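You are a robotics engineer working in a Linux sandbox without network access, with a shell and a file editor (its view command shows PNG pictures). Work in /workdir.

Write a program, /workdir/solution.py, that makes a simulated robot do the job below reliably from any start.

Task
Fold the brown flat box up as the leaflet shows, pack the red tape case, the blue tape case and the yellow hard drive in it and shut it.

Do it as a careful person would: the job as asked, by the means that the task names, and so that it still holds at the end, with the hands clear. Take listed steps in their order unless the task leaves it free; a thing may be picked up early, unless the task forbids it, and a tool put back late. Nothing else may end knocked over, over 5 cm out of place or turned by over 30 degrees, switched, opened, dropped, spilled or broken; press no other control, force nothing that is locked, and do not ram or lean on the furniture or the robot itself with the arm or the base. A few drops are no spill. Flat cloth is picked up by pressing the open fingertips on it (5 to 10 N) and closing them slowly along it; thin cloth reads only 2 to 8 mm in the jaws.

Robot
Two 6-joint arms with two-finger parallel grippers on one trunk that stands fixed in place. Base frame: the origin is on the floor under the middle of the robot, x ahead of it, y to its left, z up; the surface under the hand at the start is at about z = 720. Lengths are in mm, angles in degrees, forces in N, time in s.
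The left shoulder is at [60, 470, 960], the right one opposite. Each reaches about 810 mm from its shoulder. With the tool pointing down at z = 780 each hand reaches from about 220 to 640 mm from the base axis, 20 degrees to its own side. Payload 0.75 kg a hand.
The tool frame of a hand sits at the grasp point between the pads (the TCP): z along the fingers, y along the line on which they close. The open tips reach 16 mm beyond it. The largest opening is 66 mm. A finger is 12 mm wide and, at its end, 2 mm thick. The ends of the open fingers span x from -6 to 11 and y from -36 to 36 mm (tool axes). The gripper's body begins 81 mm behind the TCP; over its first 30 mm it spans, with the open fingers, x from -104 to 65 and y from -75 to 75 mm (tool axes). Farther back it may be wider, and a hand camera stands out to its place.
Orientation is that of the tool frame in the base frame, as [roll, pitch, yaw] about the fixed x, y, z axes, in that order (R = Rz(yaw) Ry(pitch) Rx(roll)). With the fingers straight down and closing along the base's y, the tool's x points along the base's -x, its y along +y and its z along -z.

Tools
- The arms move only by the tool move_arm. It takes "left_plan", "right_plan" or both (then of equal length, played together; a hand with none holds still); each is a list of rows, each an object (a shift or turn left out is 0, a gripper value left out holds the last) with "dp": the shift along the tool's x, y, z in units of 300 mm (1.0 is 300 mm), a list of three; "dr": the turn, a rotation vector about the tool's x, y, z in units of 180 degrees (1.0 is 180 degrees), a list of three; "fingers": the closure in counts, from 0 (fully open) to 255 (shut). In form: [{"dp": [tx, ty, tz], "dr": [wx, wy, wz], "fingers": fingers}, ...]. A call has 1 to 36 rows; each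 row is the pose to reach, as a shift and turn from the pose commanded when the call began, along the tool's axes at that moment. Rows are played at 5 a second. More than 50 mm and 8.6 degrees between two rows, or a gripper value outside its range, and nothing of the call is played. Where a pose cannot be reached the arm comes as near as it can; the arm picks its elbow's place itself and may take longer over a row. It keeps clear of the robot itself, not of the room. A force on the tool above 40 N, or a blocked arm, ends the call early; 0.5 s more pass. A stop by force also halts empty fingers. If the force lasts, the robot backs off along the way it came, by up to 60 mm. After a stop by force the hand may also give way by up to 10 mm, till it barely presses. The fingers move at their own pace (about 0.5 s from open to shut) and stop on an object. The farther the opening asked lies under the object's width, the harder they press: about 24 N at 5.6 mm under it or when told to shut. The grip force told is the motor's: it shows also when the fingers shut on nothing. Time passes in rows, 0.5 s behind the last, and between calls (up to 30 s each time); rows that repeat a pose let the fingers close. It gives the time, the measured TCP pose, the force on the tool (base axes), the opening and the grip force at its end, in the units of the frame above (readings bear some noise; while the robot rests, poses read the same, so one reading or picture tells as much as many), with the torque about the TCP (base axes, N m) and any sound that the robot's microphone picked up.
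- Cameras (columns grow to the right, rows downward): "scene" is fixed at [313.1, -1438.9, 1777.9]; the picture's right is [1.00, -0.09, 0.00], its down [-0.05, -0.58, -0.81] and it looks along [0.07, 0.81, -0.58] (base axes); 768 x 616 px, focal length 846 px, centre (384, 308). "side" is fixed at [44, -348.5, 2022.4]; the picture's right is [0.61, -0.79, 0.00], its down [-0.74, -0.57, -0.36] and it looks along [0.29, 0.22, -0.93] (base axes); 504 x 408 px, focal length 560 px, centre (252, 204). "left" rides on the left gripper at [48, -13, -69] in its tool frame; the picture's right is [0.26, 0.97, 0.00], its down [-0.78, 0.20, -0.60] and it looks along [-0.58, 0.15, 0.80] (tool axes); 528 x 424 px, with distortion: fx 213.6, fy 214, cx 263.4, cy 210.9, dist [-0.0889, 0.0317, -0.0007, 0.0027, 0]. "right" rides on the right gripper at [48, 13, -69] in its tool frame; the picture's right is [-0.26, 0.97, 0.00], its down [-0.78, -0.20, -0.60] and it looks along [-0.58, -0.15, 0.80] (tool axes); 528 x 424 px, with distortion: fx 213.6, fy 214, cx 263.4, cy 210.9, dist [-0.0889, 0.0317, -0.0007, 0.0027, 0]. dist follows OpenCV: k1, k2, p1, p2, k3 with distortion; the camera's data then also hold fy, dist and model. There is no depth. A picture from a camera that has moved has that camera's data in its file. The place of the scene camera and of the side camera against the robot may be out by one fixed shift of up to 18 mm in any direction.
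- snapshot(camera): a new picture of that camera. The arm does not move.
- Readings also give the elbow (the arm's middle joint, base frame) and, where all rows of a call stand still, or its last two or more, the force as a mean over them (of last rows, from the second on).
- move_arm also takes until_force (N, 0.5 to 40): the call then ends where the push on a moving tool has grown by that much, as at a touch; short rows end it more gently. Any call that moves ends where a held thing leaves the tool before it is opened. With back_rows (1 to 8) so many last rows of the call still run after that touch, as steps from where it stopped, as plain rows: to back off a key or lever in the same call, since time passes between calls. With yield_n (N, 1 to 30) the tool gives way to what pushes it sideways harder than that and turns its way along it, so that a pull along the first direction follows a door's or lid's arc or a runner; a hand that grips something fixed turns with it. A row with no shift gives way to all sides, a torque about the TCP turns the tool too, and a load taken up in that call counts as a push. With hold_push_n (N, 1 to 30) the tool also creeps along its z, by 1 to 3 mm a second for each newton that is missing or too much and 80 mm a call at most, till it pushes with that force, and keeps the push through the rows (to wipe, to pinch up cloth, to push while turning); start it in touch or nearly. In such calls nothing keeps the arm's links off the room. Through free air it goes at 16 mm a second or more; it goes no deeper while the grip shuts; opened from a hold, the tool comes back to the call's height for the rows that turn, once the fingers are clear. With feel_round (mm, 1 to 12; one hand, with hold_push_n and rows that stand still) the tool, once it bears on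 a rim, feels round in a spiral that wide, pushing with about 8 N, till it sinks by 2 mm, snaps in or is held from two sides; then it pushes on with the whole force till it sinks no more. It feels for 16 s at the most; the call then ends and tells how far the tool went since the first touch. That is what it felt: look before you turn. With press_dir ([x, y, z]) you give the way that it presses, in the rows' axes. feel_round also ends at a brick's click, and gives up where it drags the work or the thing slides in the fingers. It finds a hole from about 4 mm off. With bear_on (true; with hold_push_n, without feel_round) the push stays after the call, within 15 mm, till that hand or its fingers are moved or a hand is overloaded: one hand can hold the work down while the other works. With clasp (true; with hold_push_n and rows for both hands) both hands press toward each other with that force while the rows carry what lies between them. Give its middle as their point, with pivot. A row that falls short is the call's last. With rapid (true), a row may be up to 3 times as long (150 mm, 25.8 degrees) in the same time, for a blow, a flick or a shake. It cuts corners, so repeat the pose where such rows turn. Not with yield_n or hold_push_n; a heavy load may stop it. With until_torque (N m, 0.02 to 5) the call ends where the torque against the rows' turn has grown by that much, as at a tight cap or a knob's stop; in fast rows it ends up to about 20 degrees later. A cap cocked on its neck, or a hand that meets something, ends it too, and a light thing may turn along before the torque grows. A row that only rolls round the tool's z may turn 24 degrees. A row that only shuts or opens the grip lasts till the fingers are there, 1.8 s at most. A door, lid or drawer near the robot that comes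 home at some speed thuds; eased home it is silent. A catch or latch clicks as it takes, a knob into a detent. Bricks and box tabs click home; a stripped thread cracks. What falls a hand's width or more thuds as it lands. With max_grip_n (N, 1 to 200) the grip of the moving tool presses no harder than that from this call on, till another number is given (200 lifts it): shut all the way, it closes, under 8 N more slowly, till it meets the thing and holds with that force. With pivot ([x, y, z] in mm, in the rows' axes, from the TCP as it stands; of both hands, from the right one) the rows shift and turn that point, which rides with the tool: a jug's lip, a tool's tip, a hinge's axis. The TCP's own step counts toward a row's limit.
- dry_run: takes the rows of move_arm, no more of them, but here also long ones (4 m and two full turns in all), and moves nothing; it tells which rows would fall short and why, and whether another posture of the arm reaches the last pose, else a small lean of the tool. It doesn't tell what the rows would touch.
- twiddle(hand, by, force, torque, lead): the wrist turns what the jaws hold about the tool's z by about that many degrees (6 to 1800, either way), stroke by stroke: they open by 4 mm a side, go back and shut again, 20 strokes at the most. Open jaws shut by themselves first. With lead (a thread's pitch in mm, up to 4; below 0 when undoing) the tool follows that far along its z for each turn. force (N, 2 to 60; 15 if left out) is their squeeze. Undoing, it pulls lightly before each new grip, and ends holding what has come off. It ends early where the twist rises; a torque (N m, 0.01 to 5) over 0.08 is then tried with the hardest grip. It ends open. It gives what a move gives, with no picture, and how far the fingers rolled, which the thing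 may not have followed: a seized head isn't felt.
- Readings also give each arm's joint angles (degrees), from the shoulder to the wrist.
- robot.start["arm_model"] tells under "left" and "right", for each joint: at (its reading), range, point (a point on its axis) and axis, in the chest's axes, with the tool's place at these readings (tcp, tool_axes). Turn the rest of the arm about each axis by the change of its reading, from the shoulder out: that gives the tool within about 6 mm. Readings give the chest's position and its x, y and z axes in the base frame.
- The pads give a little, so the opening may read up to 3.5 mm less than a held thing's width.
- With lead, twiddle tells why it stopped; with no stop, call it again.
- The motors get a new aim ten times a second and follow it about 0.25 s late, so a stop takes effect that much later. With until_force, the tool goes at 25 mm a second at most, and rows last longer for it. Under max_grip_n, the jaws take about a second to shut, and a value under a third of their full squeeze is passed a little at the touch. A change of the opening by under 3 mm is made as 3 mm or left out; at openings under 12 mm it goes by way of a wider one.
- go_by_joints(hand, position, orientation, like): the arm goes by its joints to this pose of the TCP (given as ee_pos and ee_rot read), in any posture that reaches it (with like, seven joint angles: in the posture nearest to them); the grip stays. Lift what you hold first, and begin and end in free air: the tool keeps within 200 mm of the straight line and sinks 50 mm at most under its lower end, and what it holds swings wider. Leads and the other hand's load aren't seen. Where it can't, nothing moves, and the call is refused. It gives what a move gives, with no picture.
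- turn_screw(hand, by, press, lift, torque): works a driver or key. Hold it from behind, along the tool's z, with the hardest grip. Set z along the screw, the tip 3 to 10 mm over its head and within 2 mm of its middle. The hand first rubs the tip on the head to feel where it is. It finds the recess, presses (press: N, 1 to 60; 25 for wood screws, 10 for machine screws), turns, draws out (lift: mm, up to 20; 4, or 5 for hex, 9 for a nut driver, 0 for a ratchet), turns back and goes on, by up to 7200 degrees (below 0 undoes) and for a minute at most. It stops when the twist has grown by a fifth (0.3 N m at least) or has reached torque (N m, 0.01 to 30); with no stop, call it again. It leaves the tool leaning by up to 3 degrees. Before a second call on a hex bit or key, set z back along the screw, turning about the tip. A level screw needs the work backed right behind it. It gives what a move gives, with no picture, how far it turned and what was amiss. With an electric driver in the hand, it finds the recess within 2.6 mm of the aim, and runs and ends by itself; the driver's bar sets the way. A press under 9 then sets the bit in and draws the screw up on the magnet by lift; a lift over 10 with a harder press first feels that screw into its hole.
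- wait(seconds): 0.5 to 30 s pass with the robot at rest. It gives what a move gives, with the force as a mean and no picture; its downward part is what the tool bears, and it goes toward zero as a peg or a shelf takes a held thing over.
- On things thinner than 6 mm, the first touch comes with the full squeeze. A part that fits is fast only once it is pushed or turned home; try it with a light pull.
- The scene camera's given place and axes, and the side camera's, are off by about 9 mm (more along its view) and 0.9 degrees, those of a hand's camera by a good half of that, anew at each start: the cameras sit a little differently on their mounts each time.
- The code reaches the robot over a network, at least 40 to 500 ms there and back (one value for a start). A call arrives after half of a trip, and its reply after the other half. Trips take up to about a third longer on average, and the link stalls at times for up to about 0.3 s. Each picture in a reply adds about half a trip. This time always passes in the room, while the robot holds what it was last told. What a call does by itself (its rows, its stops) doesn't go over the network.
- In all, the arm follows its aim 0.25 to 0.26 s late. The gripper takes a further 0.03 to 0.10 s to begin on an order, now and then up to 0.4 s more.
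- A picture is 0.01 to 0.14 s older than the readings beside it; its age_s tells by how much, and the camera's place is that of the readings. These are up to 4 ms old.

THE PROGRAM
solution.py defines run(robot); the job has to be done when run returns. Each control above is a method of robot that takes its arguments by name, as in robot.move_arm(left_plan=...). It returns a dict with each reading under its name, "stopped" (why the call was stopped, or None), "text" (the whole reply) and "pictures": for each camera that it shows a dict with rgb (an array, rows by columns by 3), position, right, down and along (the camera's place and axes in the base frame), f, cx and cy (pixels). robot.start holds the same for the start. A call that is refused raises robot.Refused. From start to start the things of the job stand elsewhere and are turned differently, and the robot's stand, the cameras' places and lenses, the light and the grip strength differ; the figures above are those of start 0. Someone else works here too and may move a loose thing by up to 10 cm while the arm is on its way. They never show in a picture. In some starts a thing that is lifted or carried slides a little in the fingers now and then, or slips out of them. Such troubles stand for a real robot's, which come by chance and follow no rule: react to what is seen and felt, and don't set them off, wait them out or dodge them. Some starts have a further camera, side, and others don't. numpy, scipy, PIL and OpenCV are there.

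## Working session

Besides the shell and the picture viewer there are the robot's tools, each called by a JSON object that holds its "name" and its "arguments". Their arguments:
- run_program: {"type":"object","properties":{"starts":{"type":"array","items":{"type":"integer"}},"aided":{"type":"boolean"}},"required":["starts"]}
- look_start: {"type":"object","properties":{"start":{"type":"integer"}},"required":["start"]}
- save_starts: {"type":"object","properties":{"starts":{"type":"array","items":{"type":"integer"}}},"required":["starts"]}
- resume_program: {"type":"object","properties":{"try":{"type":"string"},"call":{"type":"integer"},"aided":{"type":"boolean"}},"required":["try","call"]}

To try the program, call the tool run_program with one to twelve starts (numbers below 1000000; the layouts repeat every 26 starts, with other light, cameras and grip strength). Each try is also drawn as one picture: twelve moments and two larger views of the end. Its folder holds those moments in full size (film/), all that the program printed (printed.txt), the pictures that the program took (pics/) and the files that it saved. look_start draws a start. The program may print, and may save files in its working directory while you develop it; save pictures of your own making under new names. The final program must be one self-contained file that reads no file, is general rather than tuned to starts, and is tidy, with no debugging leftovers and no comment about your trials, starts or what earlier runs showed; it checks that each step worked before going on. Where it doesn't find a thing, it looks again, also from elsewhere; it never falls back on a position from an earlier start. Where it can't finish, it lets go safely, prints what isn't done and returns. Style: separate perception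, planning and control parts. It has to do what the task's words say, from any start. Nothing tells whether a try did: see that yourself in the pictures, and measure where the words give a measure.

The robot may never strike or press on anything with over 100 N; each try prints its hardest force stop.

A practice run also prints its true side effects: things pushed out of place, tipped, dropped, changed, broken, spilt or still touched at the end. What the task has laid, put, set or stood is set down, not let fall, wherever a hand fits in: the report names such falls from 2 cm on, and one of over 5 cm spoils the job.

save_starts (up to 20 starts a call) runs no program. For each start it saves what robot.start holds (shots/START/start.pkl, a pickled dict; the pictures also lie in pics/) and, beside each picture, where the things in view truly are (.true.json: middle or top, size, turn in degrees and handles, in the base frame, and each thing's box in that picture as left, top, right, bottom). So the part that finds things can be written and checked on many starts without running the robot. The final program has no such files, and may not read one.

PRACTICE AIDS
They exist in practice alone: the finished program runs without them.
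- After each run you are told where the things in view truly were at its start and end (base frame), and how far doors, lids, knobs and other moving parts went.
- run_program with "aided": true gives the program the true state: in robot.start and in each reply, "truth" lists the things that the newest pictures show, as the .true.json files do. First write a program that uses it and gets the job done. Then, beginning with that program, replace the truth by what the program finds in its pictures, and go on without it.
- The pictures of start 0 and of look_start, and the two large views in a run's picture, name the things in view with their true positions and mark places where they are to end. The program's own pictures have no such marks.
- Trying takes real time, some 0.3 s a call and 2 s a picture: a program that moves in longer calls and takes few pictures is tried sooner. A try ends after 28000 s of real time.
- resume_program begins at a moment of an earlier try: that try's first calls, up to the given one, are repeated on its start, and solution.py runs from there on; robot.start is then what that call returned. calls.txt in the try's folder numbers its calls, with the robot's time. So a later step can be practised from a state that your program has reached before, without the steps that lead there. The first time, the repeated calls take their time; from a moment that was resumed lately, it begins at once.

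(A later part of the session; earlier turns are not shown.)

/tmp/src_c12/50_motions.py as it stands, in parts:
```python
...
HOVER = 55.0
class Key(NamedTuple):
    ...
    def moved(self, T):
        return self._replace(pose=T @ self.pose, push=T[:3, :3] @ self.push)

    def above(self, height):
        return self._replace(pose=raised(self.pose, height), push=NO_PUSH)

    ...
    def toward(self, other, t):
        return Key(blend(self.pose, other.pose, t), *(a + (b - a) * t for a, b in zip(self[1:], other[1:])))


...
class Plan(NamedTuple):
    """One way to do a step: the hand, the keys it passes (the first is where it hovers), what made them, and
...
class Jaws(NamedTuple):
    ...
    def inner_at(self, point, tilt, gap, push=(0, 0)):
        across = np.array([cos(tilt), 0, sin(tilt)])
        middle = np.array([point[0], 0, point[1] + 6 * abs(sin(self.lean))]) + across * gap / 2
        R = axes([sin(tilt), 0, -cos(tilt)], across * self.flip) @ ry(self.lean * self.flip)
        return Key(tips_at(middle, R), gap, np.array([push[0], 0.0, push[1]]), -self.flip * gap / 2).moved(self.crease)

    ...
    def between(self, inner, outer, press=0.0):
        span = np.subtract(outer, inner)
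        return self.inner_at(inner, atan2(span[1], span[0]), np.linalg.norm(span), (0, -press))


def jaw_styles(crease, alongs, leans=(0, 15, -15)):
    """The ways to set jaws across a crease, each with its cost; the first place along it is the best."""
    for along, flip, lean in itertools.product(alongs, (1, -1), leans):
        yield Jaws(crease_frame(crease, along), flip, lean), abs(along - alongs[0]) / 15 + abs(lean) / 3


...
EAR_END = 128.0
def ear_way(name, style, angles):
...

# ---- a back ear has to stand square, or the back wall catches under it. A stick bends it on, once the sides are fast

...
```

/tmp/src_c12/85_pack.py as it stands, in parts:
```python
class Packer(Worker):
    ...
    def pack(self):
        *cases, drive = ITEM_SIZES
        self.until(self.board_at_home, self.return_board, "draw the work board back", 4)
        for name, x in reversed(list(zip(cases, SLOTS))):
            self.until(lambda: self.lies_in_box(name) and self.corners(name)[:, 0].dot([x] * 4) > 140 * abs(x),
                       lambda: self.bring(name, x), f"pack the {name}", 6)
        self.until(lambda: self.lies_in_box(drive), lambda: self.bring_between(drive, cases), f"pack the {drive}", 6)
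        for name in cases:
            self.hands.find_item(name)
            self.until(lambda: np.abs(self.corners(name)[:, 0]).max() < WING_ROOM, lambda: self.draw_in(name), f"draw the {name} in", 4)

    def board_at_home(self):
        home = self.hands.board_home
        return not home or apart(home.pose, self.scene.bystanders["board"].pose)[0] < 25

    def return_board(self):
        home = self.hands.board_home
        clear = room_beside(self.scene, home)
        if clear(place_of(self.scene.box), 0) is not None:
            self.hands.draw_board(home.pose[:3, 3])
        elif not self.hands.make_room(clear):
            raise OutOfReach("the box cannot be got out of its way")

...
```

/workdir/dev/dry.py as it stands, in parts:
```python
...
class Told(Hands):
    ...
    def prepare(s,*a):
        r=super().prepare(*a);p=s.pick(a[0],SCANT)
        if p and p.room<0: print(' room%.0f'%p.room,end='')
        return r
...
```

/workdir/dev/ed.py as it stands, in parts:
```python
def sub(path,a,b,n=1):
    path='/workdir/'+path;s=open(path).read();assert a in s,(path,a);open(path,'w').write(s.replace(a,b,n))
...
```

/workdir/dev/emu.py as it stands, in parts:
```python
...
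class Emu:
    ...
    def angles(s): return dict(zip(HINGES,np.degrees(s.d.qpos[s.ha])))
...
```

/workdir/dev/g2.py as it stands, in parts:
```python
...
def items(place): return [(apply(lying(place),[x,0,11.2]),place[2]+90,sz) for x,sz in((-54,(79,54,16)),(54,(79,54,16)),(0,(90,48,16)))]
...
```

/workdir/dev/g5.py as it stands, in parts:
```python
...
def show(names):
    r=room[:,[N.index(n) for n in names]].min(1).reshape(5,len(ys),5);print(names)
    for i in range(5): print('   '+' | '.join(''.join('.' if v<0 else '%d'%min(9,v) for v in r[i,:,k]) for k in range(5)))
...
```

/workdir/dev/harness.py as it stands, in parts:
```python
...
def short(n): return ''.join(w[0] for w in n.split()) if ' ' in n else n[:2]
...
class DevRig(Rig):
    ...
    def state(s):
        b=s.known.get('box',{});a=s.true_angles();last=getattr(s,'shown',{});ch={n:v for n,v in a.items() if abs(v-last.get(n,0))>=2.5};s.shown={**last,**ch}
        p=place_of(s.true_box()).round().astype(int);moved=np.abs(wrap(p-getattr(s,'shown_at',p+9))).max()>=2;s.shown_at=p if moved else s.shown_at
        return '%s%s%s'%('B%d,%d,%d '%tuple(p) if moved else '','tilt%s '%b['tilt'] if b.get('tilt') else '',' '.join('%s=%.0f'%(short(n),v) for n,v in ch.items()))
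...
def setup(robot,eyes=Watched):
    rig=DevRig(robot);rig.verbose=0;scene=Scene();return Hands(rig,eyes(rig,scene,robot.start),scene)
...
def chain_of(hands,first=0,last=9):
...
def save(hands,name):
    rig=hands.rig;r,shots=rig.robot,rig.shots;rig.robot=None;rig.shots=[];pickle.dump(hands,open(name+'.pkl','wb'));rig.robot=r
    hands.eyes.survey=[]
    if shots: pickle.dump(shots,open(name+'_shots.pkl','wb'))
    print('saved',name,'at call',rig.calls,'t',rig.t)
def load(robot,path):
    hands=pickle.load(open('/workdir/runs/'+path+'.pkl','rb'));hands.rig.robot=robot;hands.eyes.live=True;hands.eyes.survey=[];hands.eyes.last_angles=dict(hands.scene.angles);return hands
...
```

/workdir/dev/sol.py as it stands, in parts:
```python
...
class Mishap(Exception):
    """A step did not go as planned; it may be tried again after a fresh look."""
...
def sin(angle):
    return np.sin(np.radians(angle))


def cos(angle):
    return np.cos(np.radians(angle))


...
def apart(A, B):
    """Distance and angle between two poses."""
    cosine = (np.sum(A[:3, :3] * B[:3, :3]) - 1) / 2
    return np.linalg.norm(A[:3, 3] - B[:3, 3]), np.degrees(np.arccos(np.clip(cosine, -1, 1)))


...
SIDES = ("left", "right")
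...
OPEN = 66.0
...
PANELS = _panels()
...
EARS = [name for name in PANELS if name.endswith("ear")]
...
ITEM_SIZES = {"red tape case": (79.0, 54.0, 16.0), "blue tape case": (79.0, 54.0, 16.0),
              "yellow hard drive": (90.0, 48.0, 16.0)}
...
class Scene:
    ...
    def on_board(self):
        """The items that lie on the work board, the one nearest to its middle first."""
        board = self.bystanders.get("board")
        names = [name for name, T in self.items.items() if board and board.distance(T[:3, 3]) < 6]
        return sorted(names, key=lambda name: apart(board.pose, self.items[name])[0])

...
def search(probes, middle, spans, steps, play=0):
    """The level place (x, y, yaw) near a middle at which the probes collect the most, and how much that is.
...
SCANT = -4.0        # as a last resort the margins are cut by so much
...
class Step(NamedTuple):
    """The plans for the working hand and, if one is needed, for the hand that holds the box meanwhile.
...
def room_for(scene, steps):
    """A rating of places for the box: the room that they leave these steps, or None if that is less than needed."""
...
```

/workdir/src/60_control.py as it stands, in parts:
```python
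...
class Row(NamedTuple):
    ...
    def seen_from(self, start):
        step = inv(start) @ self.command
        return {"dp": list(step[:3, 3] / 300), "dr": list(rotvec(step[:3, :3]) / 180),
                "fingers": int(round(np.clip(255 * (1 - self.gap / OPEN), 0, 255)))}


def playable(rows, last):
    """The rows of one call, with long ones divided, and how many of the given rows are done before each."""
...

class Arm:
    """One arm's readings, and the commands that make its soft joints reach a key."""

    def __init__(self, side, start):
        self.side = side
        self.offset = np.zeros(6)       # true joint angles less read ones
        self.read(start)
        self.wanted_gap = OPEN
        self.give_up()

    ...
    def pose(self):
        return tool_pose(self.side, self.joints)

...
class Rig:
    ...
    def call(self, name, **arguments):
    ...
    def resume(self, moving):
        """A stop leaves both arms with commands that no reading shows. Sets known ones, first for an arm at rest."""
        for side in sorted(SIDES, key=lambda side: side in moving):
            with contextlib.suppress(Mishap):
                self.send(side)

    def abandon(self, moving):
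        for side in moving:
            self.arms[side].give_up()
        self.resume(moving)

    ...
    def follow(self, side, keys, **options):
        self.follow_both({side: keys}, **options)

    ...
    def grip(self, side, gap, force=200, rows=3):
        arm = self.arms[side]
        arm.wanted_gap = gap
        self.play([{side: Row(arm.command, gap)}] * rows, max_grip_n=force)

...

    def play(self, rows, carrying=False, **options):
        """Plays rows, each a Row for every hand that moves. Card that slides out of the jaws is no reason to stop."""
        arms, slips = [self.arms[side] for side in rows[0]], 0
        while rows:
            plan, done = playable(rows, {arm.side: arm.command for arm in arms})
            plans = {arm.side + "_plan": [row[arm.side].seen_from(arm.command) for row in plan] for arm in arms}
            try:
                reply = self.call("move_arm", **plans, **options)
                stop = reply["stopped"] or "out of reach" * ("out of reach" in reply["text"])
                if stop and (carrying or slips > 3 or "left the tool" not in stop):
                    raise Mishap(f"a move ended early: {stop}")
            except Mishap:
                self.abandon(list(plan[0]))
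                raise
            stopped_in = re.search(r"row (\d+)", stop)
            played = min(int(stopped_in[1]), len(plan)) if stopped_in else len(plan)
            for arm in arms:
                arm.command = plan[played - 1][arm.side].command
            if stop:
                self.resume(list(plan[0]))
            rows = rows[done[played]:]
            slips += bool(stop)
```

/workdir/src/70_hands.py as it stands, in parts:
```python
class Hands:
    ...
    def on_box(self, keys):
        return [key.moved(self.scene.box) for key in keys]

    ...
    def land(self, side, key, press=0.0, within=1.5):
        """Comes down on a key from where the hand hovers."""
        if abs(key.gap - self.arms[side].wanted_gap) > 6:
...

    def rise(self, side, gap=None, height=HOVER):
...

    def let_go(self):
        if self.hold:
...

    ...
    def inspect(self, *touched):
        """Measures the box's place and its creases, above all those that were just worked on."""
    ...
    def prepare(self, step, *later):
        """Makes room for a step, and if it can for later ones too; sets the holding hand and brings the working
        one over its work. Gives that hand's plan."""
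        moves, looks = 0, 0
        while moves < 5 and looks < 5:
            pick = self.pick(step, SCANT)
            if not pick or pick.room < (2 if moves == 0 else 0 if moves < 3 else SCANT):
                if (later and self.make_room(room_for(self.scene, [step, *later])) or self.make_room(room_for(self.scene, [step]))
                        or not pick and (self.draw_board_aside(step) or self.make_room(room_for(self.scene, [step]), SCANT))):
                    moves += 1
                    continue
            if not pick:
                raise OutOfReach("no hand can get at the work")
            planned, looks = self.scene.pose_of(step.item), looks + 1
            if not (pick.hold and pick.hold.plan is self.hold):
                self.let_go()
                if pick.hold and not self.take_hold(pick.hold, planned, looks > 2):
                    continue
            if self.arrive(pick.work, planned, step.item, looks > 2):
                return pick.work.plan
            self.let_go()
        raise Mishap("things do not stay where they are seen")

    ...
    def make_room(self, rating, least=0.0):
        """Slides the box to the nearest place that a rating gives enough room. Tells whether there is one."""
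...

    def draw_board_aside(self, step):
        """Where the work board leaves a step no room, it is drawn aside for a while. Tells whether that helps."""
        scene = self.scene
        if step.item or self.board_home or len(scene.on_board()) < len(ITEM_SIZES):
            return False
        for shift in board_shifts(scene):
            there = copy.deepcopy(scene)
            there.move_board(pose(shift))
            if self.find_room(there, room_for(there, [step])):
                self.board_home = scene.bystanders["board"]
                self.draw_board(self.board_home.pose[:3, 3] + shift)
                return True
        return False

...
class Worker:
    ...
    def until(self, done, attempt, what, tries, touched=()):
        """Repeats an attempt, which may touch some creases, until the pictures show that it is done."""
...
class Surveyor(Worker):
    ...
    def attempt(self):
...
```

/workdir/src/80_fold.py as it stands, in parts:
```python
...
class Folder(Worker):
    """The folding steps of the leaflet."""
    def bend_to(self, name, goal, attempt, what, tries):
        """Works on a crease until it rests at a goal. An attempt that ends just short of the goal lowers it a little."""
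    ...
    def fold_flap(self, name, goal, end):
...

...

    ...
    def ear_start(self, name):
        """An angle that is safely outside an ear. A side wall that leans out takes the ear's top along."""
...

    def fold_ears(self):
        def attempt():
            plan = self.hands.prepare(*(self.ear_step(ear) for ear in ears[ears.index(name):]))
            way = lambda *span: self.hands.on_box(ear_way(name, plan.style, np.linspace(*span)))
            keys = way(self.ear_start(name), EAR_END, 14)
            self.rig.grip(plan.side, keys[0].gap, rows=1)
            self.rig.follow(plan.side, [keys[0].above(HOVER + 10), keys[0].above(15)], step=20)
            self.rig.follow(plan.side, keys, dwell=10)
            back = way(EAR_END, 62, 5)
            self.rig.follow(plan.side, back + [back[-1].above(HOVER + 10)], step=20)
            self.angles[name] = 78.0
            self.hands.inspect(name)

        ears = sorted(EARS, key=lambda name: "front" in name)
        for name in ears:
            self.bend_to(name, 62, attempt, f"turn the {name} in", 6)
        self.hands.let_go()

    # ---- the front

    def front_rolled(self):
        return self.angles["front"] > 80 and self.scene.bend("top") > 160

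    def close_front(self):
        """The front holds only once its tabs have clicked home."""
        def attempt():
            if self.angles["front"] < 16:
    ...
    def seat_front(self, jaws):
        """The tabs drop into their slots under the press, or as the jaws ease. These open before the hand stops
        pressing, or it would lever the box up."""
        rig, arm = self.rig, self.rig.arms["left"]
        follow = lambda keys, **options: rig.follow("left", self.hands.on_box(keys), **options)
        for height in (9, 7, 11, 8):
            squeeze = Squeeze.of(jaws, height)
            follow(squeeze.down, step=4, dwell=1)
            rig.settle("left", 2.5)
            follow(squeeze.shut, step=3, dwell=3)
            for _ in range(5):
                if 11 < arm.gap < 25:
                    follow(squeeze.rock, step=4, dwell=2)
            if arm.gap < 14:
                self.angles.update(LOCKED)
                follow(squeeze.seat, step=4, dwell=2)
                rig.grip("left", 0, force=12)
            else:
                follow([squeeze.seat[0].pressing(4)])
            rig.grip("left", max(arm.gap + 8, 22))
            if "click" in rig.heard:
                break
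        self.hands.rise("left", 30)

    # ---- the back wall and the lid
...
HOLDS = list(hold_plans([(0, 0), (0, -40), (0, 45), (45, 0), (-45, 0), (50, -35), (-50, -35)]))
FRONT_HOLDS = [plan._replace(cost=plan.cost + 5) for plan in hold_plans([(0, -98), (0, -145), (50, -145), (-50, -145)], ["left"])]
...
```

```bash
cd /workdir; cat dev/show.sh; grep -v '^ *$' runs/071_start40/printed.txt | cut -c1-170 | sed -n 1,110p
```

```text
#!/bin/bash
# show.sh run n [from-pattern] [width]
echo "#### $1 $2"; grep -v '^ *$' /workdir/runs/$1_start$2/printed.txt | grep -v '^survey' | sed 's/; the commanded pose is now the measured one//; s/ look / /; s/ box \[/ [/; s/(the readings are from after the stop)//; s/a move ended early: //; s/the force on the tool passed its limit at/FORCE/' | sed -n "/${3:-.}/,\$p" | cut -c1-${4:-150} | uniq
revived B332,-169,142 fr=23 to=60 rs=78 rfe=70 rbe=79 ls=82 lfe=74 lbe=76
10 r4 [-1 28 16] F[1 2 2] g0/26 
11 r4 [-1 30 6] F[0 -6 14] g0/26 
17 l4 [0 -131 30][0 -76 66] F[5 -1 2] g66/0 o[-1 30 6]F[0 -5 16] 
18 l1 [-2 -131 32][-2 -76 69] F[-3 1 -3] g66/0 o[-1 30 6]F[0 -5 17] 
19 l1 [1 -133 29][1 -78 65] F[-5 2 -3] g66/0 o[-1 30 6]F[0 -4 17] 
20 l1 [0 -135 33][-1 -80 69] F[-6 1 -4] g66/0 o[-1 30 6]F[0 -3 17] 
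21 l11 [-1 -85 24][-1 -44 76] F[0 -8 4] g66/1 o[-1 30 6]F[1 -1 21] fr=76 rs=76 rfe=85 ls=79 lfe=86
22 l1 [-2 -85 21][-3 -44 73] F[8 -13 6] g66/1 o[-1 30 6]F[-1 2 22] 
23 l1 [-3 -83 20][-4 -42 72] F[9 -14 7] g66/0 o[-1 30 6]F[-1 2 22] fr=80 rfe=90
24 l1 [-3 -83 20][-4 -41 71] F[13 -17 8] g66/0 o[-1 30 6]F[-2 4 26] B331,-171,141 
25 l1 [-3 -83 20][-5 -41 71] F[16 -20 9] g66/0 o[-1 30 6]F[-2 6 28] lfe=89
26 l4 [-2 -88 15][-4 -51 43] F[-4 -10 0] g46/9 o[-1 30 6]F[-3 6 28] B331,-173,140 fr=52 to=107 in=5 rs=90 ls=90
27 l1 [-3 -87 16][-4 -50 44] F[6 -16 2] g46/11 o[-1 30 6]F[-4 7 26] fr=55 rfe=88
28 l6 [-3 -83 18][-5 -40 25] F[0 -11 4] g44/32 o[-1 30 6]F[-2 6 28] fr=73 to=90 in=20 lfe=142
29 l11 [-2 -86 17][-3 -43 18] F[-2 4 18] g43/29 o[-1 30 6]F[0 1 19] B328,-170,142 
30 l1 [-3 -86 17][-3 -43 18] F[9 -2 18] g43/29 o[-1 30 6]F[1 1 19] 
31 l1 [-3 -87 17][-3 -44 17] F[15 -2 20] g43/29 o[-1 30 6]F[0 1 19] 
32 l1 [-3 -88 16][-3 -45 16] F[10 4 25] g43/29 o[-1 30 6]F[1 0 20] 
33 l8 [-3 -91 14][-2 -48 19] F[-8 15 1] g43/28 o[-1 30 6]F[1 -4 14] fr=64 to=92 lfe=88
34 l3 [-4 -93 15][-3 -52 13] F[14 -6 14] g40/27 o[-1 30 6]F[1 0 17] fr=66 to=67 in=53
35 l3 [-4 -98 15][-4 -50 13] F[-1 0 0] g48/0 o[-1 30 6]F[1 0 19] fr=60 to=74 in=30
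36 l10 [-4 -101 9][-5 -64 8] F[9 -7 21] g36/28 o[-1 30 6]F[-1 1 21] fr=52 to=66 in=46
37 l1 [-4 -100 9][-5 -64 8] F[18 -14 21] g36/29 o[-1 30 6]F[-1 4 24] 
38 l1 [-5 -100 8][-6 -64 8] F[21 -19 24] g36/28 o[-1 30 5]F[-1 8 27] 
39 l1 [-5 -100 9][-6 -63 9] F[17 -21 22] g36/28 o[-1 30 5]F[-2 9 29] 
40 l7 [-4 -102 6][-5 -67 10] F[-11 10 0] g36/27 o[-1 30 6]F[1 -1 18] fr=44
41 l3 [-4 -102 10][-5 -67 8] F[11 -9 13] g35/30 o[-1 30 6]F[1 2 20] fr=52 to=59 in=53
42 l3 [-6 -105 11][-6 -63 8] F[8 -7 11] g42/0 o[-1 30 6]F[0 2 20] to=80 in=33
43 l11 [-3 -99 9][-4 -62 8] F[5 -5 19] g36/31 o[-1 30 6]F[0 1 19] fr=55 to=64 in=46
44 l1 [-3 -99 8][-4 -62 8] F[7 -8 9] g36/31 o[-1 30 6]F[0 3 23] 
45 l1 [-3 -98 9][-4 -62 9] F[9 -11 9] g36/32 o[-1 30 6]F[0 4 26] 
46 l1 [-3 -92 13][-4 -55 13] F[2 -8 8] g36/31 o[-1 30 5]F[1 5 27] fr=66 to=53
47 l7 [-3 -102 5][-3 -66 9] F[-11 11 -4] g36/28 o[-1 29 6]F[2 -1 19] fr=45 to=62 in=51
48 l3 [-3 -101 10][-4 -67 8] F[14 -9 12] g35/31 o[-1 30 5]F[0 2 22] fr=53 to=58 in=55
49 l3 [-5 -104 11][-5 -62 9] F[4 -4 6] g42/0 o[-1 30 6]F[0 2 22] to=79 in=34
50 l10 [-4 -98 8][-5 -61 8] F[0 -1 17] g37/31 o[-1 30 6]F[1 0 18] fr=56 to=64 in=48
51 l1 [-4 -98 8][-5 -61 8] F[9 -9 15] g37/31 o[-1 30 6]F[0 3 21] 
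52 l1 [-4 -98 8][-5 -61 8] F[14 -16 16] g37/32 o[-2 30 5]F[0 4 22] 
53 l1 [-4 -97 9][-5 -60 9] F[12 -15 16] g37/31 o[-1 30 5]F[-1 6 26] 
54 l7 [-4 -101 6][-4 -64 10] F[-10 11 0] g36/29 o[-1 30 6]F[1 0 20] fr=47 to=61 in=54
55 l3 [-4 -100 10][-5 -64 8] F[12 -9 13] g36/26 o[-1 30 5]F[1 1 19] fr=55 to=58
56 l3 [-6 -103 11][-6 -60 8] F[8 -6 11] g43/0 o[-1 30 5]F[0 1 20] fr=52 to=78 in=35
TEXT 57 stopped in row 7 (left hand): the arm was blocked; the commanded pose is now the measured one
57 l7 [-3 -103 10][-4 -71 9] F[0 0 0] g32/12 o[-1 29 7]F[0 0 2] B323,-164,145 to=60 in=44
lock the front wall: a move ended early: stopped in row 7 (left hand): the arm was blocked; the commanded pose is now the measured one
60 l1 [-4 -104 10][-4 -72 9] F[-1 0 1] g32/11 o[-2 29 6]F[6 -3 17] fr=49 to=63
61 l3 [-4 -114 11][-4 -64 9] F[-1 0 0] g50/0 o[-2 29 6]F[5 -2 18] to=71 in=34
63 r2 [-7 25 8] F[1 1 -2] g0/25 B324,-166,144 fr=42 in=30
64 r3 [-13 18 9][0 30 9] F[0 0 -2] g18/0 
72 t913 *fr=45 *to=101 rs=87 rfe=86 lfe=74(87)   box [ 320. -167.  144.]
79 r4 [-112 -1 33][-87 -1 34] F[-1 -1 1] g25/0 
80 r2 [-112 0 24][-87 0 25] F[-1 1 1] g25/0 
81 r3 [-101 -1 24] F[0 -1 5] g2/34 B322,-165,145 lfe=85
82 r1 [-101 0 26] F[1 3 0] g2/33 B322,-149,145 
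83 r2 [-90 -2 26][-115 -2 25] F[1 4 2] g25/0 
89 t939 lfe=86   
95 r4 [-2 27 12] F[1 2 2] g0/25 
96 r4 [-2 28 3] F[0 -5 17] g0/26 
103 l4 [2 -127 39][1 -76 80] F[4 -3 2] g66/0 o[-2 28 3]F[1 -6 19] 
104 l1 [0 -127 39][0 -75 80] F[-6 1 -3] g66/0 o[-2 28 3]F[1 -4 19] 
105 l1 [2 -129 39][2 -77 80] F[-6 3 -3] g66/0 o[-2 28 3]F[0 -4 19] 
106 l1 [3 -128 41][3 -77 82] F[0 1 -3] g66/0 o[-2 28 3]F[-1 -4 20] 
107 l11 [3 -82 22][3 -41 74] F[-1 -6 3] g66/1 o[-2 28 3]F[1 -3 22] fr=85 ls=87 lfe=89
108 l4 [5 -82 16][4 -47 43] F[1 -5 1] g44/1 o[-2 28 3]F[1 -2 22] fr=81 to=81
109 l6 [8 -78 13][8 -41 19] F[5 -4 4] g38/1 o[-2 28 3]F[0 -3 22] fr=88 to=96 in=41 ls=90
110 l7 [8 -77 7][8 -51 7] F[6 1 15] g26/9 o[-2 28 3]F[0 -4 20] in=59
111 l1 [8 -77 7][8 -51 7] F[20 -5 18] g26/10 o[-2 28 3]F[-1 -1 19] 
112 l1 [8 -78 8][8 -53 7] F[16 -3 0] g25/7 o[-2 27 3]F[-2 -3 21] B323,-151,144 
113 l1 [6 -78 8][6 -53 8] F[9 3 -1] g25/4 o[-2 28 3]F[-1 -3 21] 
114 l7 [5 -77 9][5 -68 10] F[-6 13 -2] g9/26 o[-2 28 3]F[1 -6 14] to=71 in=109
TEXT 115 heard: click, click
115 l5 [5 -77 9][5 -68 9] F[8 -2 17] g8/25 o[-2 28 3]F[1 -6 16] B323,-149,145 fr=90 to=81 in=100
116 l3 [5 -77 9][5 -68 9] F[9 -1 17] g9/14 o[-2 28 3]F[1 -4 18] 
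TEXT 117 left hand out of reach, approached as far as the arm can: row 1 (row 1: the arm can't take that pose from this posture; short by 0.0 mm and 4.0 degrees)
117 l3 [5 -84 10][4 -62 8] F[0 0 0] g22/0 o[-2 28 3]F[1 -3 20] in=97
lock the front wall: a move ended early: out of reach
120 l1 [4 -85 10][4 -63 9] F[0 1 0] g22/0 o[-2 28 3]F[0 -7 19] 
121 l3 [5 -94 11][4 -54 8] F[-1 1 -1] g40/0 o[-2 28 3]F[-1 -6 18] 
123 r2 [-1 26 5] F[0 0 -1] g0/25 
124 r3 [7 17 16][-2 26 5] F[2 0 2] g18/0 B324,-151,145 
131 t997 *fr=87 *to=182   
```

```bash
cd /workdir/dev; cat > /tmp/e1.py <<'EOF'
from ed import *
sub('src/50_motions.py','''# ---- a back ear has to stand square, or the back wall catches under it.''','''# ---- a front ear has to stand square, or it rides on the front wall and levers its side out. Jaws across the side
# draw it round, and press it against that side

def ear_pinch(jaws, rest, gap):
    clear = 99 + 45 * cos(rest) / sin(rest) + 20 * abs(sin(jaws.lean))
    stops = [(max(clear, 95), -34, 0, 54), (70, -32, 0, 50), (48, -22, 4, 34), (48, -gap, 10, gap)]
    return [jaws.inner_at((out, 20), tilt, opening).moved(pose([0, -along, 0])) for along, out, tilt, opening in stops]


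def ear_pinch_plans(name, rest):
    for jaws, cost in jaw_styles(PANELS[name].parent, (0,), (0, 14, -14, 26, -26)):
        keys = ear_pinch(jaws, rest, 14)
        yield from (Plan(side, [keys[0].above(HOVER), *keys, keys[1].above(HOVER)], cost, jaws) for side in SIDES)


# ---- a back ear has to stand square, or the back wall catches under it.''')
between('src/80_fold.py','    def fold_ears(self):','    # ---- the front','''    def pinch_step(self, name):
        return Step(list(ear_pinch_plans(name, max(self.angles[name], 62))), HOLDS + FRONT_HOLDS)

    def fold_ears(self):
        ears = sorted(EARS, key=lambda name: "front" in name)
        for index, name in enumerate(ears):
            steps = lambda: [*map(self.ear_step, ears[index:]), *map(self.pinch_step, ears[max(index, 2):])]
            self.bend_to(name, 62, lambda: self.turn_ear(name, steps()), f"turn the {name} in", 6)
            if "front" in name:
                gaps = iter((14, 11, 8))
                with contextlib.suppress(Stuck):
                    self.bend_to(name, 82, lambda: self.pinch_ear(name, next(gaps)), f"square the {name}", 3)
        self.hands.let_go()

    def turn_ear(self, name, steps):
        plan = self.hands.prepare(*steps)
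        way = lambda *span: self.hands.on_box(ear_way(name, plan.style, np.linspace(*span)))
        keys = way(self.ear_start(name), EAR_END, 14)
        self.rig.grip(plan.side, keys[0].gap, rows=1)
        self.rig.follow(plan.side, [keys[0].above(HOVER + 10), keys[0].above(15)], step=20)
        self.rig.follow(plan.side, keys, dwell=10)
        back = way(EAR_END, 62, 5)
        self.rig.follow(plan.side, back + [back[-1].above(HOVER + 10)], step=20)
        self.angles[name] = 78.0
        self.hands.inspect(name)

    def pinch_ear(self, name, gap):
        plan = self.hands.prepare(self.pinch_step(name))
        keys = self.hands.on_box(ear_pinch(plan.style, self.angles[name], gap))
        self.hands.land(plan.side, keys[0], within=2)
        self.rig.follow(plan.side, keys[1:], step=9, dwell=8)
        self.rig.follow(plan.side, [keys[2], keys[1], keys[1].toward(keys[0], 0.5), keys[0].above(HOVER)], step=16)
        self.angles[name] = 88.0
        self.hands.inspect(name)

''')
sub('src/80_fold.py','''            follow(squeeze.down, step=4, dwell=1)
''','''            follow(squeeze.down, step=4, dwell=1)
            if arm.gap > 32:
                raise Mishap("the inner wall stands across the jaws")
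''')
sub('src/80_fold.py','''        self.hands.rise("left", 30)
''','''        self.hands.rise("left", 30 if "click" in rig.heard else OPEN)
''')
EOF
cat ed.py; PYTHONPATH=.:$PYTHONPATH python3 /tmp/e1.py; python3 build.py; sed -n '/def pinch_step/,/the front$/p' ../src/80_fold.py | tail -8; grep -n "class Stuck\|class Mishap\|class OutOfReach" -A2 ../src/*.py; export OMP_NUM_THREADS=1 OPENBLAS_NUM_THREADS=1; time python3 dry.py 14 0
```

```text
def sub(path,a,b,n=1):
    path='/workdir/'+path;s=open(path).read();assert a in s,(path,a);open(path,'w').write(s.replace(a,b,n))
def between(path,a,b,new):
    path='/workdir/'+path;s=open(path).read();i=s.index(a);j=s.index(b,i) if b else len(s);open(path,'w').write(s[:i]+new+s[j:])
        keys = self.hands.on_box(ear_pinch(plan.style, self.angles[name], gap))
        self.hands.land(plan.side, keys[0], within=2)
        self.rig.follow(plan.side, keys[1:], step=9, dwell=8)
        self.rig.follow(plan.side, [keys[2], keys[1], keys[1].toward(keys[0], 0.5), keys[0].above(HOVER)], step=16)
        self.angles[name] = 88.0
        self.hands.inspect(name)

    # ---- the front
../src/00_head.py:23:class Mishap(Exception):
../src/00_head.py-24-    """A step did not go as planned; it may be tried again after a fresh look."""
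../src/00_head.py-25-
--
../src/00_head.py:27:class OutOfReach(Mishap):
../src/00_head.py-28-    """No motion for a step is within the arms' reach."""
../src/00_head.py-29-
--
../src/00_head.py:31:class Stuck(Exception):
../src/00_head.py-32-    """The job cannot go on."""
14 ok sim 955 cpu 42 in: r>409,-243,174 r>319,-183,150 r>334,-198,174| wall: r>318,-135,150| flaps: r>348,-135,198
 0 ok sim 978 cpu 63 in: r>438,-184,179 r>393,-214,171| wall: r>361,-151,139| flaps: r>436,-151,171| ears: r>358,-137,163| box: r>328,-92,187
real	1m4.128s
user	1m41.903s
sys	0m2.942s
```

```bash
cd /workdir; cat > solution.py <<'EOF'
import sys; sys.path.insert(0,'/workdir/dev')
from harness import *
@guard
def run(robot):
    hands=load(robot,'069_start40/s2');rig=hands.rig;F=Folder(hands);S=hands.scene
    print(rig.state(),{short(n):round(v) for n,v in S.angles.items() if v})
    rig.verbose=50;rig.chunk=4
    for name in ('left front ear','right front ear'):
        gaps=iter((14,11,8))
        F.bend_to(name,82,lambda:F.pinch_ear(name,next(gaps)),'square',3)
        rig.chunk=0
    hands.let_go();save(hands,'s2');rig.verbose=0
    F.fold_flap('top',56,122);rig.verbose=70
    F.close_front();save(hands,'s3')
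EOF
```

```text
(no output)
```

{"name": "resume_program", "arguments": {"try": "069_start40", "call": 294, "aided": true}}

```text
start 40: the program ran to its end; ended at 878 s after 218 calls; force stops 0; side effects: none; picture: runs/072_start40/film.png
truly, at the start (base frame, mm): brown flat box middle [405.0, -250.0, 721.0], turned 150.0 degrees; red tape case middle [459.0, 49.0, 740.0], turned -118.0 degrees; brown flat box inside top [404.0, -251.0, 723.0], turned 150.0 degrees; blue tape case middle [384.0, 89.0, 740.0], turned -118.0 degrees; yellow hard drive middle [309.0, 129.0, 740.0], turned -118.0 degrees; small work board middle [384.0, 89.0, 726.0], turned -118.0 degrees; brown flat box right side middle [299.0, -188.0, 721.0], turned to 0.0 degrees (shut 90.0, open 0.0); brown flat box right front ear middle [349.0, -101.0, 721.0], turned to -0.0 degrees (shut 90.0, open 0.0); brown flat box right back ear middle [250.0, -272.0, 721.0], turned to 0.0 degrees (shut 90.0, open 0.0); brown flat box front wall middle [454.0, -165.0, 721.0], turned to -0.0 degrees (shut 90.0, open 0.0); brown flat box wall top middle [467.0, -144.0, 721.0], turned to -0.0 degrees (shut 90.0, open 0.0); brown flat box inner wall middle [479.0, -123.0, 721.0], turned to 0.0 degrees (shut 90.0, open 0.0); brown flat box back wall middle [355.0, -335.0, 721.0], turned to -0.0 degrees (shut 90.0, open 0.0); brown flat box right lid wing middle [209.0, -361.0, 721.0], turned to 0.0 degrees (shut 90.0, open 0.0); brown flat box left side middle [511.0, -312.0, 721.0], turned to 0.0 degrees (shut 90.0, open 0.0); brown flat box lid middle [309.0, -415.0, 721.0], turned to 0.0 degrees (shut 90.0, open 0.0)
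truly, at the end (base frame, mm): brown flat box middle [341.0, -158.0, 721.0], turned 141.0 degrees; red tape case middle [459.0, 49.0, 740.0], turned -118.0 degrees; brown flat box inside top [340.0, -160.0, 723.0], turned 141.0 degrees; blue tape case middle [384.0, 89.0, 740.0], turned -118.0 degrees; yellow hard drive middle [309.0, 129.0, 740.0], turned -118.0 degrees; brown flat box wall top middle [387.0, -101.0, 765.0], turned to 82.4 degrees (shut 90.0, open 0.0); brown flat box left side middle [419.0, -222.0, 743.0], turned to 91.7 degrees (shut 90.0, open 0.0); brown flat box left front ear middle [444.0, -148.0, 742.0], turned to 89.6 degrees (shut 90.0, open 0.0); brown flat box inner wall middle [385.0, -104.0, 744.0], turned to 96.5 degrees (shut 90.0, open 0.0); brown flat box front wall middle [389.0, -99.0, 743.0], turned to 89.4 degrees (shut 90.0, open 0.0); brown flat box left back ear middle [351.0, -269.0, 742.0], turned to 75.4 degrees (shut 90.0, open 0.0); brown flat box back wall middle [279.0, -234.0, 722.0], turned to 0.1 degrees (shut 90.0, open 0.0); brown flat box right side middle [262.0, -94.0, 743.0], turned to 90.3 degrees (shut 90.0, open 0.0); brown flat box right back ear middle [231.0, -170.0, 743.0], turned to 78.9 degrees (shut 90.0, open 0.0); brown flat box lid middle [220.0, -307.0, 722.0], turned to -0.1 degrees (shut 90.0, open 0.0); brown flat box left lid wing middle [306.0, -380.0, 722.0], turned to 0.2 degrees (shut 90.0, open 0.0)
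truly, parts that move: brown flat box right side turns from 90 (shut) to 0 (open) degrees: 0 at the start, 0 to 158.6 on the way, 90.3 at the end; brown flat box right front ear turns from 90 (shut) to 0 (open) degrees: -0 at the start, -72 to 161.3 on the way, 89.6 at the end; brown flat box right back ear turns from 90 (shut) to 0 (open) degrees: 0 at the start, -72 to 140.3 on the way, 78.9 at the end; brown flat box front wall turns from 90 (shut) to 0 (open) degrees: -0 at the start, -0.5 to 90.6 on the way, 89.4 at the end; brown flat box wall top turns from 90 (shut) to 0 (open) degrees: -0 at the start, -0.3 to 122.7 on the way, 82.4 at the end; brown flat box inner wall turns from 90 (shut) to 0 (open) degrees: 0 at the start, -1.4 to 107.8 on the way, 96.5 at the end; brown flat box back wall turns from 90 (shut) to 0 (open) degrees: -0 at the start, -0.6 to 0.4 on the way, 0.1 at the end; brown flat box right lid wing turns from 90 (shut) to 0 (open) degrees: 0 at the start, 0 to 0.1 on the way, 0.1 at the end
```

```bash
cd /workdir; dev/show.sh 072 40 . 150 | cut -c1-140
```

```text
#### 072 40
B372,-221,173 rs=82 rfe=70 rbe=80 ls=84 lfe=74 lbe=76 {'fr': 0, 'to': 0, 'in': 0, 'ba': 0, 'li': 0, 'tu': 0, 'rs': 79, 'rfe': 73, 'rbe': 76,
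300 l4 [51 -144 12] F[2 -3 2] g0/24 
301 l4 [51 -144 5] F[-5 10 19] g0/24 
307 r4 [-121 -115 25][-67 -115 25] F[-1 -1 1] g54/0 
308 r1 [-121 -114 24][-67 -113 24] F[0 -1 -2] g54/0 
309 r1 [-122 -116 30][-69 -116 30] F[0 0 -2] g54/0 
310 r1 [-122 -116 30][-69 -116 30] F[-5 -5 -2] g54/0 
311 r2 [-119 -114 17][-66 -114 17] F[1 0 2] g54/0 
312 r4 [-121 -80 23][-71 -79 22] F[-4 -5 -2] g51/0 lfe=102
313 r4 [-80 -50 21][-114 -49 23] F[-4 -4 -2] g34/0 lfe=144
314 r4 [-90 -48 20][-103 -48 23] F[-5 -2 -2] g14/1 ls=92 lfe=163
315 r4 [-103 -48 23][-90 -48 21] F[-5 -3 -2] g14/1 
316 r1 [-89 -47 21][-103 -47 23] F[-5 -3 -4] g14/1 
320 t596 *lfe=93   
328 l4 [-2 -146 12] F[5 -4 3] g0/24 ls=86 lfe=93
329 l4 [-3 -146 8] F[-2 3 16] g0/24 
335 r4 [121 -122 30][69 -122 30] F[0 0 2] g53/0 
336 r2 [121 -123 22][68 -123 22] F[1 2 2] g53/0 
337 r18 [89 -51 23][103 -50 26] F[5 3 4] g14/2 rs=92 rfe=161
342 t624 rs=87 *rfe=89   
saved s2 at call 343 t 629.0
365 t661 *to=10   
387 t696 *to=15   
TEXT 396 stopped in row 13 (right hand): the held thing left the tool
TEXT 397 stopped (right hand): the held thing left the tool
404 t721 *to=26(31)   
TEXT 414 stopped in row 3 (right hand): the held thing left the tool
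422 t744 *to=45   
440 t776 *to=67(72)   
446 r4 [-114 2 34][-88 2 33] F[1 -1 2] g26/0 B369,-233,173 to=71 rs=89 rfe=88
447 r2 [-114 2 25][-88 2 25] F[-1 -1 1] g26/0 
448 r3 [-101 2 24] F[1 -2 12] g2/33 B367,-233,173 ls=91
449 r9 [-100 2 25] F[-1 -4 -3] g2/33 B340,-157,141 
450 r2 [-88 2 26][-113 2 26] F[-1 -1 -3] g25/0 
456 t799   
462 r4 [-3 45 16] F[1 3 2] g0/26 
463 r1 [-3 45 15] F[-1 -1 1] g0/25 
464 r1 [2 50 13] F[-1 -2 -3] g0/26 
465 r4 [1 49 6] F[-1 -2 20] g0/25 
471 l5 [2 -143 21][2 -115 32] F[6 -1 2] g30/0 
472 l3 [2 -129 25] F[7 -3 4] g2/33 
473 l23 [2 -113 52] F[-10 5 -5] g2/33 fr=34 to=58
474 l2 [2 -131 52][2 -97 51] F[-5 1 -3] g34/0 fr=28
478 t828 *fr=29 *to=59   
485 l4 [-1 -132 34][-1 -77 71] F[5 -1 3] g66/0 
486 l11 [1 -81 26][1 -41 78] F[-2 -5 4] g66/0 fr=89
487 l4 [4 -80 18][3 -46 46] F[-1 -4 2] g44/1 to=95 in=4
TEXT 488 stopped in row 6 (left hand): the held thing left the tool
488 l6 [5 -78 20][5 -41 25] F[1 -1 2] g37/3 to=99 in=33
491 l7 [5 -77 9][5 -50 9] F[4 2 13] g26/11 in=56 lfe=90
492 l1 [4 -77 8][4 -51 8] F[9 1 2] g26/10 
493 l1 [4 -77 8][4 -52 9] F[3 3 -2] g25/9 B341,-159,141 
494 l1 [4 -77 9][4 -52 9] F[4 4 -1] g25/7 in=59
495 l7 [4 -78 9][4 -68 10] F[-8 13 -3] g10/26 to=70 in=108
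496 l5 [4 -77 9][4 -68 8] F[9 -1 16] g9/21 to=77 in=103
497 l3 [4 -77 8][4 -68 8] F[8 0 16] g9/21 
TEXT 498 left hand out of reach, approached as far as the arm can: row 1 (row 1: the arm can't take that pose from this posture; short by 0.
TEXT 498 heard: click, click
498 l3 [3 -85 10][3 -63 9] F[0 0 0] g22/0 to=82 in=96
lock the front wall: out of reach
501 l1 [3 -85 10][3 -63 9] F[-1 1 0] g22/0 
502 l3 [3 -97 11][2 -57 9] F[0 0 0] g40/0 
504 r2 [1 44 9] F[0 0 -1] g0/26 
505 r3 [-5 36 10][7 49 10] F[1 1 -1] g18/0 
512 t877 *fr=89 *to=180   
saved s3 at call 512 t 877.0
```

```bash
cd /workdir; grep -h "approached" runs/0[5-7]*/printed.txt | cut -c1-12,75-220 | sort | uniq | head -20; for s in 45 39 40 50 51 28; do echo $s $(grep -o '\*to=[0-9]*' runs/069_start$s/printed.txt | head -7); done; sed -n '494,500p' runs/072_start40/calls.txt | cut -c1-200; ls runs/072_start40
```

```text
TEXT 102 rig (row 10: the arm would meet the robot's body; short by 6.0 mm and 0.0 degrees)
TEXT 117 lefrow 1: the arm can't take that pose from this posture; short by 0.0 mm and 4.0 degrees)
TEXT 498 lefrow 1: the arm can't take that pose from this posture; short by 0.0 mm and 4.0 degrees)
45 *to=9 *to=17 *to=29 *to=41 *to=70 *to=78 *to=181
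39 *to=9 *to=16 *to=31 *to=45 *to=66 *to=63 *to=155
40 *to=10 *to=18 *to=32 *to=39 *to=45 *to=68 *to=63
50 *to=5 *to=13 *to=25 *to=35 *to=44 *to=65 *to=53
51 *to=10 *to=20 *to=30 *to=38 *to=45 *to=66 *to=64
28 *to=11 *to=22 *to=37 *to=40 *to=46 *to=67 *to=61
494 853.0 s move_arm
495 855.6 s move_arm
496 857.3 s move_arm
497 858.7 s move_arm
498 860.6 s move_arm
499 861.6 s go_by_joints
500 862.5 s go_by_joints
calls.txt
film
film.png
pics
printed.txt
s2.pkl
s2_shots.pkl
s3.pkl
s3_shots.pkl
solution.py
```

```bash
cd /workdir; dev/show.sh 069 45 'saved s2' 130 | sed 's/ERR\[[^]]*\]/E/g' | head -32; free -m; nproc
```

```text
#### 069 45
== done turn the ears in cpu 21 saved s2 at call 263 t 513.1
285 t552 *to=9   
306 t594 *to=17   [ 381. -213.  169.]
322 t624 *to=29   
337 t649 *to=41(48)   
355 t686 *to=70(75)   
359 item yel [   5 -296   12  -82]  
364 item blu [ -92 -335   12  -82]  
lift the front wall: no hand can get at the work
372 t744   
388 t770   
408 t806 *fr=17(30) *to=78(61) ls=86(80)   
TEXT 423 stopped in row 21 (left hand): the held thing left the tool
TEXT 443 heard: click, click
450 t882 *fr=88 *to=181   
== done lock the front wall cpu 51 saved s3 at call 450 t 881.5
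468 t914   
485 t946 *rw=19   
503 t985 *rw=92(96)   
520 t1015 *lw=0   
539 t1049 *lw=18   
556 t1087 *lw=98(93)   
572 t1119 *tu=10   
588 t1151 *tu=30   
604 t1177 *tu=57   
== done bend the lid's flaps cpu 10 saved s4 at call 604 t 1177.0
620 t1207   
643 t1239 *rbe=89   
667 t1271 *lbe=87   
== done square the back ears cpu 11 saved s5 at call 667 t 1270.7
683 t1294 *ba=31 *li=2   
               total        used        free      shared  buff/cache   available
Mem:            3984         337        3610          13         274        3647
Swap:              0           0           0
2
```

```bash
cd /workdir; for s in 45 39 50; do dev/show.sh 069 $s 'saved s6' 100 | sed 's/ERR\[[^]]*\]/E/g' | tr -s ' ' | tr '\n' ';' | cut -c1-1150; echo; done
```

```text
#### 069 45;== done raise the back wall cpu 4 saved s6 at call 684 t 1303.5;690 item blu [-212 -157 12 70] ;711 item blu [-47 2 3 -90] ;715 item red [-258 -113 12 70] ;728 item red [-216 -162 12 70] ;732 item red [-217 -162 12 71] ;754 item red [44 4 3 90] ;774 item blu [-56 3 3 90] ;778 item red [61 4 3 89] ;783 item yel [-107 -170 12 70] ;803 item yel [ 0 4 3 -90] ;807 item red [ 65 5 3 -89] ;811 item red [ 64 5 3 -89] ;821 item red [ 54 5 3 -89] ;825 item blu [-65 0 3 -88] ;829 item blu [-65 1 3 -87] ;842 item blu [-54 3 3 -87] ;== done pack the box cpu 35 saved s7 at call 842 t 1534.4;856 check True E moved 0;877 t1623 *ba=89 *li=91 *tu=62(84) rbe=71(89) ;== done shut the box cpu 4 saved s8 at call 877 t 1622.7;FINISHED B379,-120,-161 fr=89 to=95 in=84 ba=87 li=95 tu=84 rs=90 rfe=90 rbe=89 rw=94 ls=90 lfe=90 l;

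#### 069 39;== done raise the back wall cpu 4 saved s6 at call 631 t 1238.7;636 item blu [-200 -227 12 89] ;655 item blu [-46 2 3 90] ;659 item red [-109 -233 13 88] ;682 item red [50 2 3 89] ;702 item blu [-58 2 3 -90] ;706 item red [ 56 2 3 -90] ;711 item yel [-241 -238 12 86] ;715 item yel [-243 -238 12 86] ;TEXT 722 stopped in row 10 (left hand): the held thing left the tool;carrying the yellow hard drive: stopped in row 10 (left hand): the held thing left the tool;732 item yel [-192 -189 12 84] ;736 item yel [-192 -190 12 84] ;755 item yel [-1 4 3 90] ;760 item red [ 62 4 3 -89] ;765 item red [ 61 3 3 -89] ;778 item red [ 59 7 3 -89] ;782 item blu [-64 3 3 89] ;787 item blu [-65 3 3 89] ;799 item blu [-56 4 3 89] ;== done pack the box cpu 9 saved s7 at call 799 t 1452.8;836 t1542 *ba=87 *li=91(95) *tu=68(84) E ;== done shut the box cpu 5 saved s8 at call 836 t 1542.4;FINISHED B414,-81,-167 fr=89 to=88 in=92 ba=87 li=95 tu=84 rs=90 rfe=90 rbe=89 rw=90 ls=90 lfe=90 lb;

#### 069 50;== done raise the back wall cpu 4 saved s6 at call 617 t 1089.5;622 item blu [ -13 -263 12 60] ;643 item blu [-46 0 6 90] ;648 item blu [-46 1 3 -89] ;669 item blu [-47 3 3 90] ;674 item red [ -77 -223 12 62] ;698 item red [ 47 0 3 -90] ;716 item blu [-59 4 3 90] ;720 item red [ 55 1 3 -90] ;725 item yel [ 66 -303 12 62] ;748 item yel [-3 4 3 90] ;753 item red [61 1 3 90] ;757 item blu [-65 3 3 89] ;762 item blu [-65 5 3 90] ;774 item blu [-56 8 3 90] ;== done pack the box cpu 8 saved s7 at call 774 t 1281.0;811 t1366 *ba=87 *li=95 *tu=64(84) ;== done shut the box cpu 4 saved s8 at call 811 t 1365.6;FINISHED B383,-90,-170 fr=89 to=95 in=84 ba=87 li=95 tu=84 rs=90 rfe=90 rbe=89 rw=90 ls=90 lfe=90 lb;
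```

```bash
cd /workdir/dev; cat > /tmp/e1.py <<'EOF'
from ed import *
between('src/60_control.py','    def play(self, rows, carrying=False','',
'''    def play(self, rows, carrying=False, **options):
        """Plays rows, each a Row for every hand that moves."""
        arms, stops = [self.arms[side] for side in rows[0]], 0
        while rows:
            plan, done = playable(rows, {arm.side: arm.command for arm in arms})
            plans = {arm.side + "_plan": [row[arm.side].seen_from(arm.command) for row in plan] for arm in arms}
            try:
                reply = self.call("move_arm", **plans, **options)
                stop = reply["stopped"] or "out of reach" * ("out of reach" in reply["text"])
                if stop and (carrying or stops > 3 or not harmless(reply)):
                    raise Mishap(f"a move ended early: {stop}")
            except Mishap:
                self.abandon(list(plan[0]))
                raise
            stopped_in = re.search(r"row (\\d+)", stop)
            played = min(int(stopped_in[1]), len(plan)) if stopped_in else len(plan)
            for arm in arms:
                arm.command = plan[played - 1][arm.side].command
            if stop:
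                self.resume(list(plan[0]))
            rows = rows[done[played]:]
            stops += bool(stop)
''')
sub('src/60_control.py','''class Arm:
''','''def harmless(reply):
    """Card that slides out of the jaws is no reason to stop, and neither is a pose that is all but reached."""
    if reply["stopped"]:
        return "left the tool" in reply["stopped"]
    shortfalls = re.findall(r"short by ([\\d.]+) mm and ([\\d.]+) deg", reply["text"])
    return bool(shortfalls) and (np.array(shortfalls, float) < [2, 5]).all()


class Arm:
''')
sub('src/70_hands.py','''(self.draw_board_aside(step) or self.make_room(room_for(self.scene, [step]), SCANT))''','''(self.make_room(room_for(self.scene, [step]), SCANT) or self.draw_board_aside(step))''')
sub('src/70_hands.py','''        if step.item or self.board_home or len(scene.on_board()) < len(ITEM_SIZES):''','''        if step.item or not self.board_at_home() or len(scene.on_board()) < len(ITEM_SIZES):''')
sub('src/70_hands.py','''                self.board_home = scene.bystanders["board"]
''','''                self.board_home = self.board_home or scene.bystanders["board"]
''')
sub('src/70_hands.py','''    def draw_board_aside(self, step):''','''    def board_at_home(self):
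        return not self.board_home or apart(self.board_home.pose, self.scene.bystanders["board"].pose)[0] < 25

    def draw_board_aside(self, step):''')
between('src/85_pack.py','    def board_at_home(self):','    def return_board','')
sub('src/85_pack.py','self.until(self.board_at_home,','self.until(self.hands.board_at_home,')
EOF
PYTHONPATH=.:$PYTHONPATH python3 /tmp/e1.py; python3 build.py; export OMP_NUM_THREADS=1 OPENBLAS_NUM_THREADS=1; time python3 dry.py 4 19
```

```text
 4 ok sim 1062 cpu 62 in: r>396,-207,174 r>396,-222,174| wall: BOARD [301. 175.] r>350,-158,134| flaps: r>425,-158,174| ears: r>330,-99,190| box: r>330,-144,190 BOARD [301.  90.] r>345,-144,182
19 ok sim 1024 cpu 76 up: r>428,-260,191| in: r>369,-217,167 r>384,-202,167 r>369,-187,175| wall: r>323,-124,167| flaps: r>353,-124,199| box: r>344,-116,191
real	1m17.474s
user	2m13.720s
sys	0m4.242s
```

```bash
cd /workdir; cat > dev/show.sh <<'EOF'
#!/bin/bash
# show.sh run n [from-pattern] [width]    V=1 shows the move traces too
F='^[0-9]* [lr][0-9]* \['; [ -n "$V" ] && F='^$'
echo "#### $1 $2"; grep -v '^ *$' /workdir/runs/$1_start$2/printed.txt | grep -v '^survey' | grep -v "$F" | sed 's/; the commanded pose is now the measured one//; s/ look / /; s/ box \[/ [/; s/(the readings are from after the stop)//; s/a move ended early: //; s/the force on the tool passed its limit at/FORCE/; s/ERR\[[^]]*\]/E/g; s/stopped in row [0-9]* //; s/the held thing left the tool/LEFT/; s/== done .* saved/==/' | sed -n "/${3:-.}/,\$p" | cut -c1-${4:-150} | uniq
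EOF
cat > dev/one.sh <<'EOF'
#!/bin/bash
# one.sh run n from to chars: the log on one line
/workdir/dev/show.sh $1 $2 "${3:-.}" 110 | sed "/${4:-NEVER}/q" | grep -v 'TEXT.*LEFT' | sed 's/ t[0-9][0-9]* / /' | tr -s ' ' | tr '\n' ';' | sed 's/ ;/;/g' | cut -c1-${5:-2500}; echo
EOF
chmod +x dev/*.sh; cat > solution.py <<'EOF'
import sys; sys.path.insert(0,'/workdir/dev')
from harness import *
@guard
def run(robot):
    hands=setup(robot);hands.rig.verbose=70;hands.rig.other=True
    chain_of(hands)
EOF
```

```text
(no output)
```

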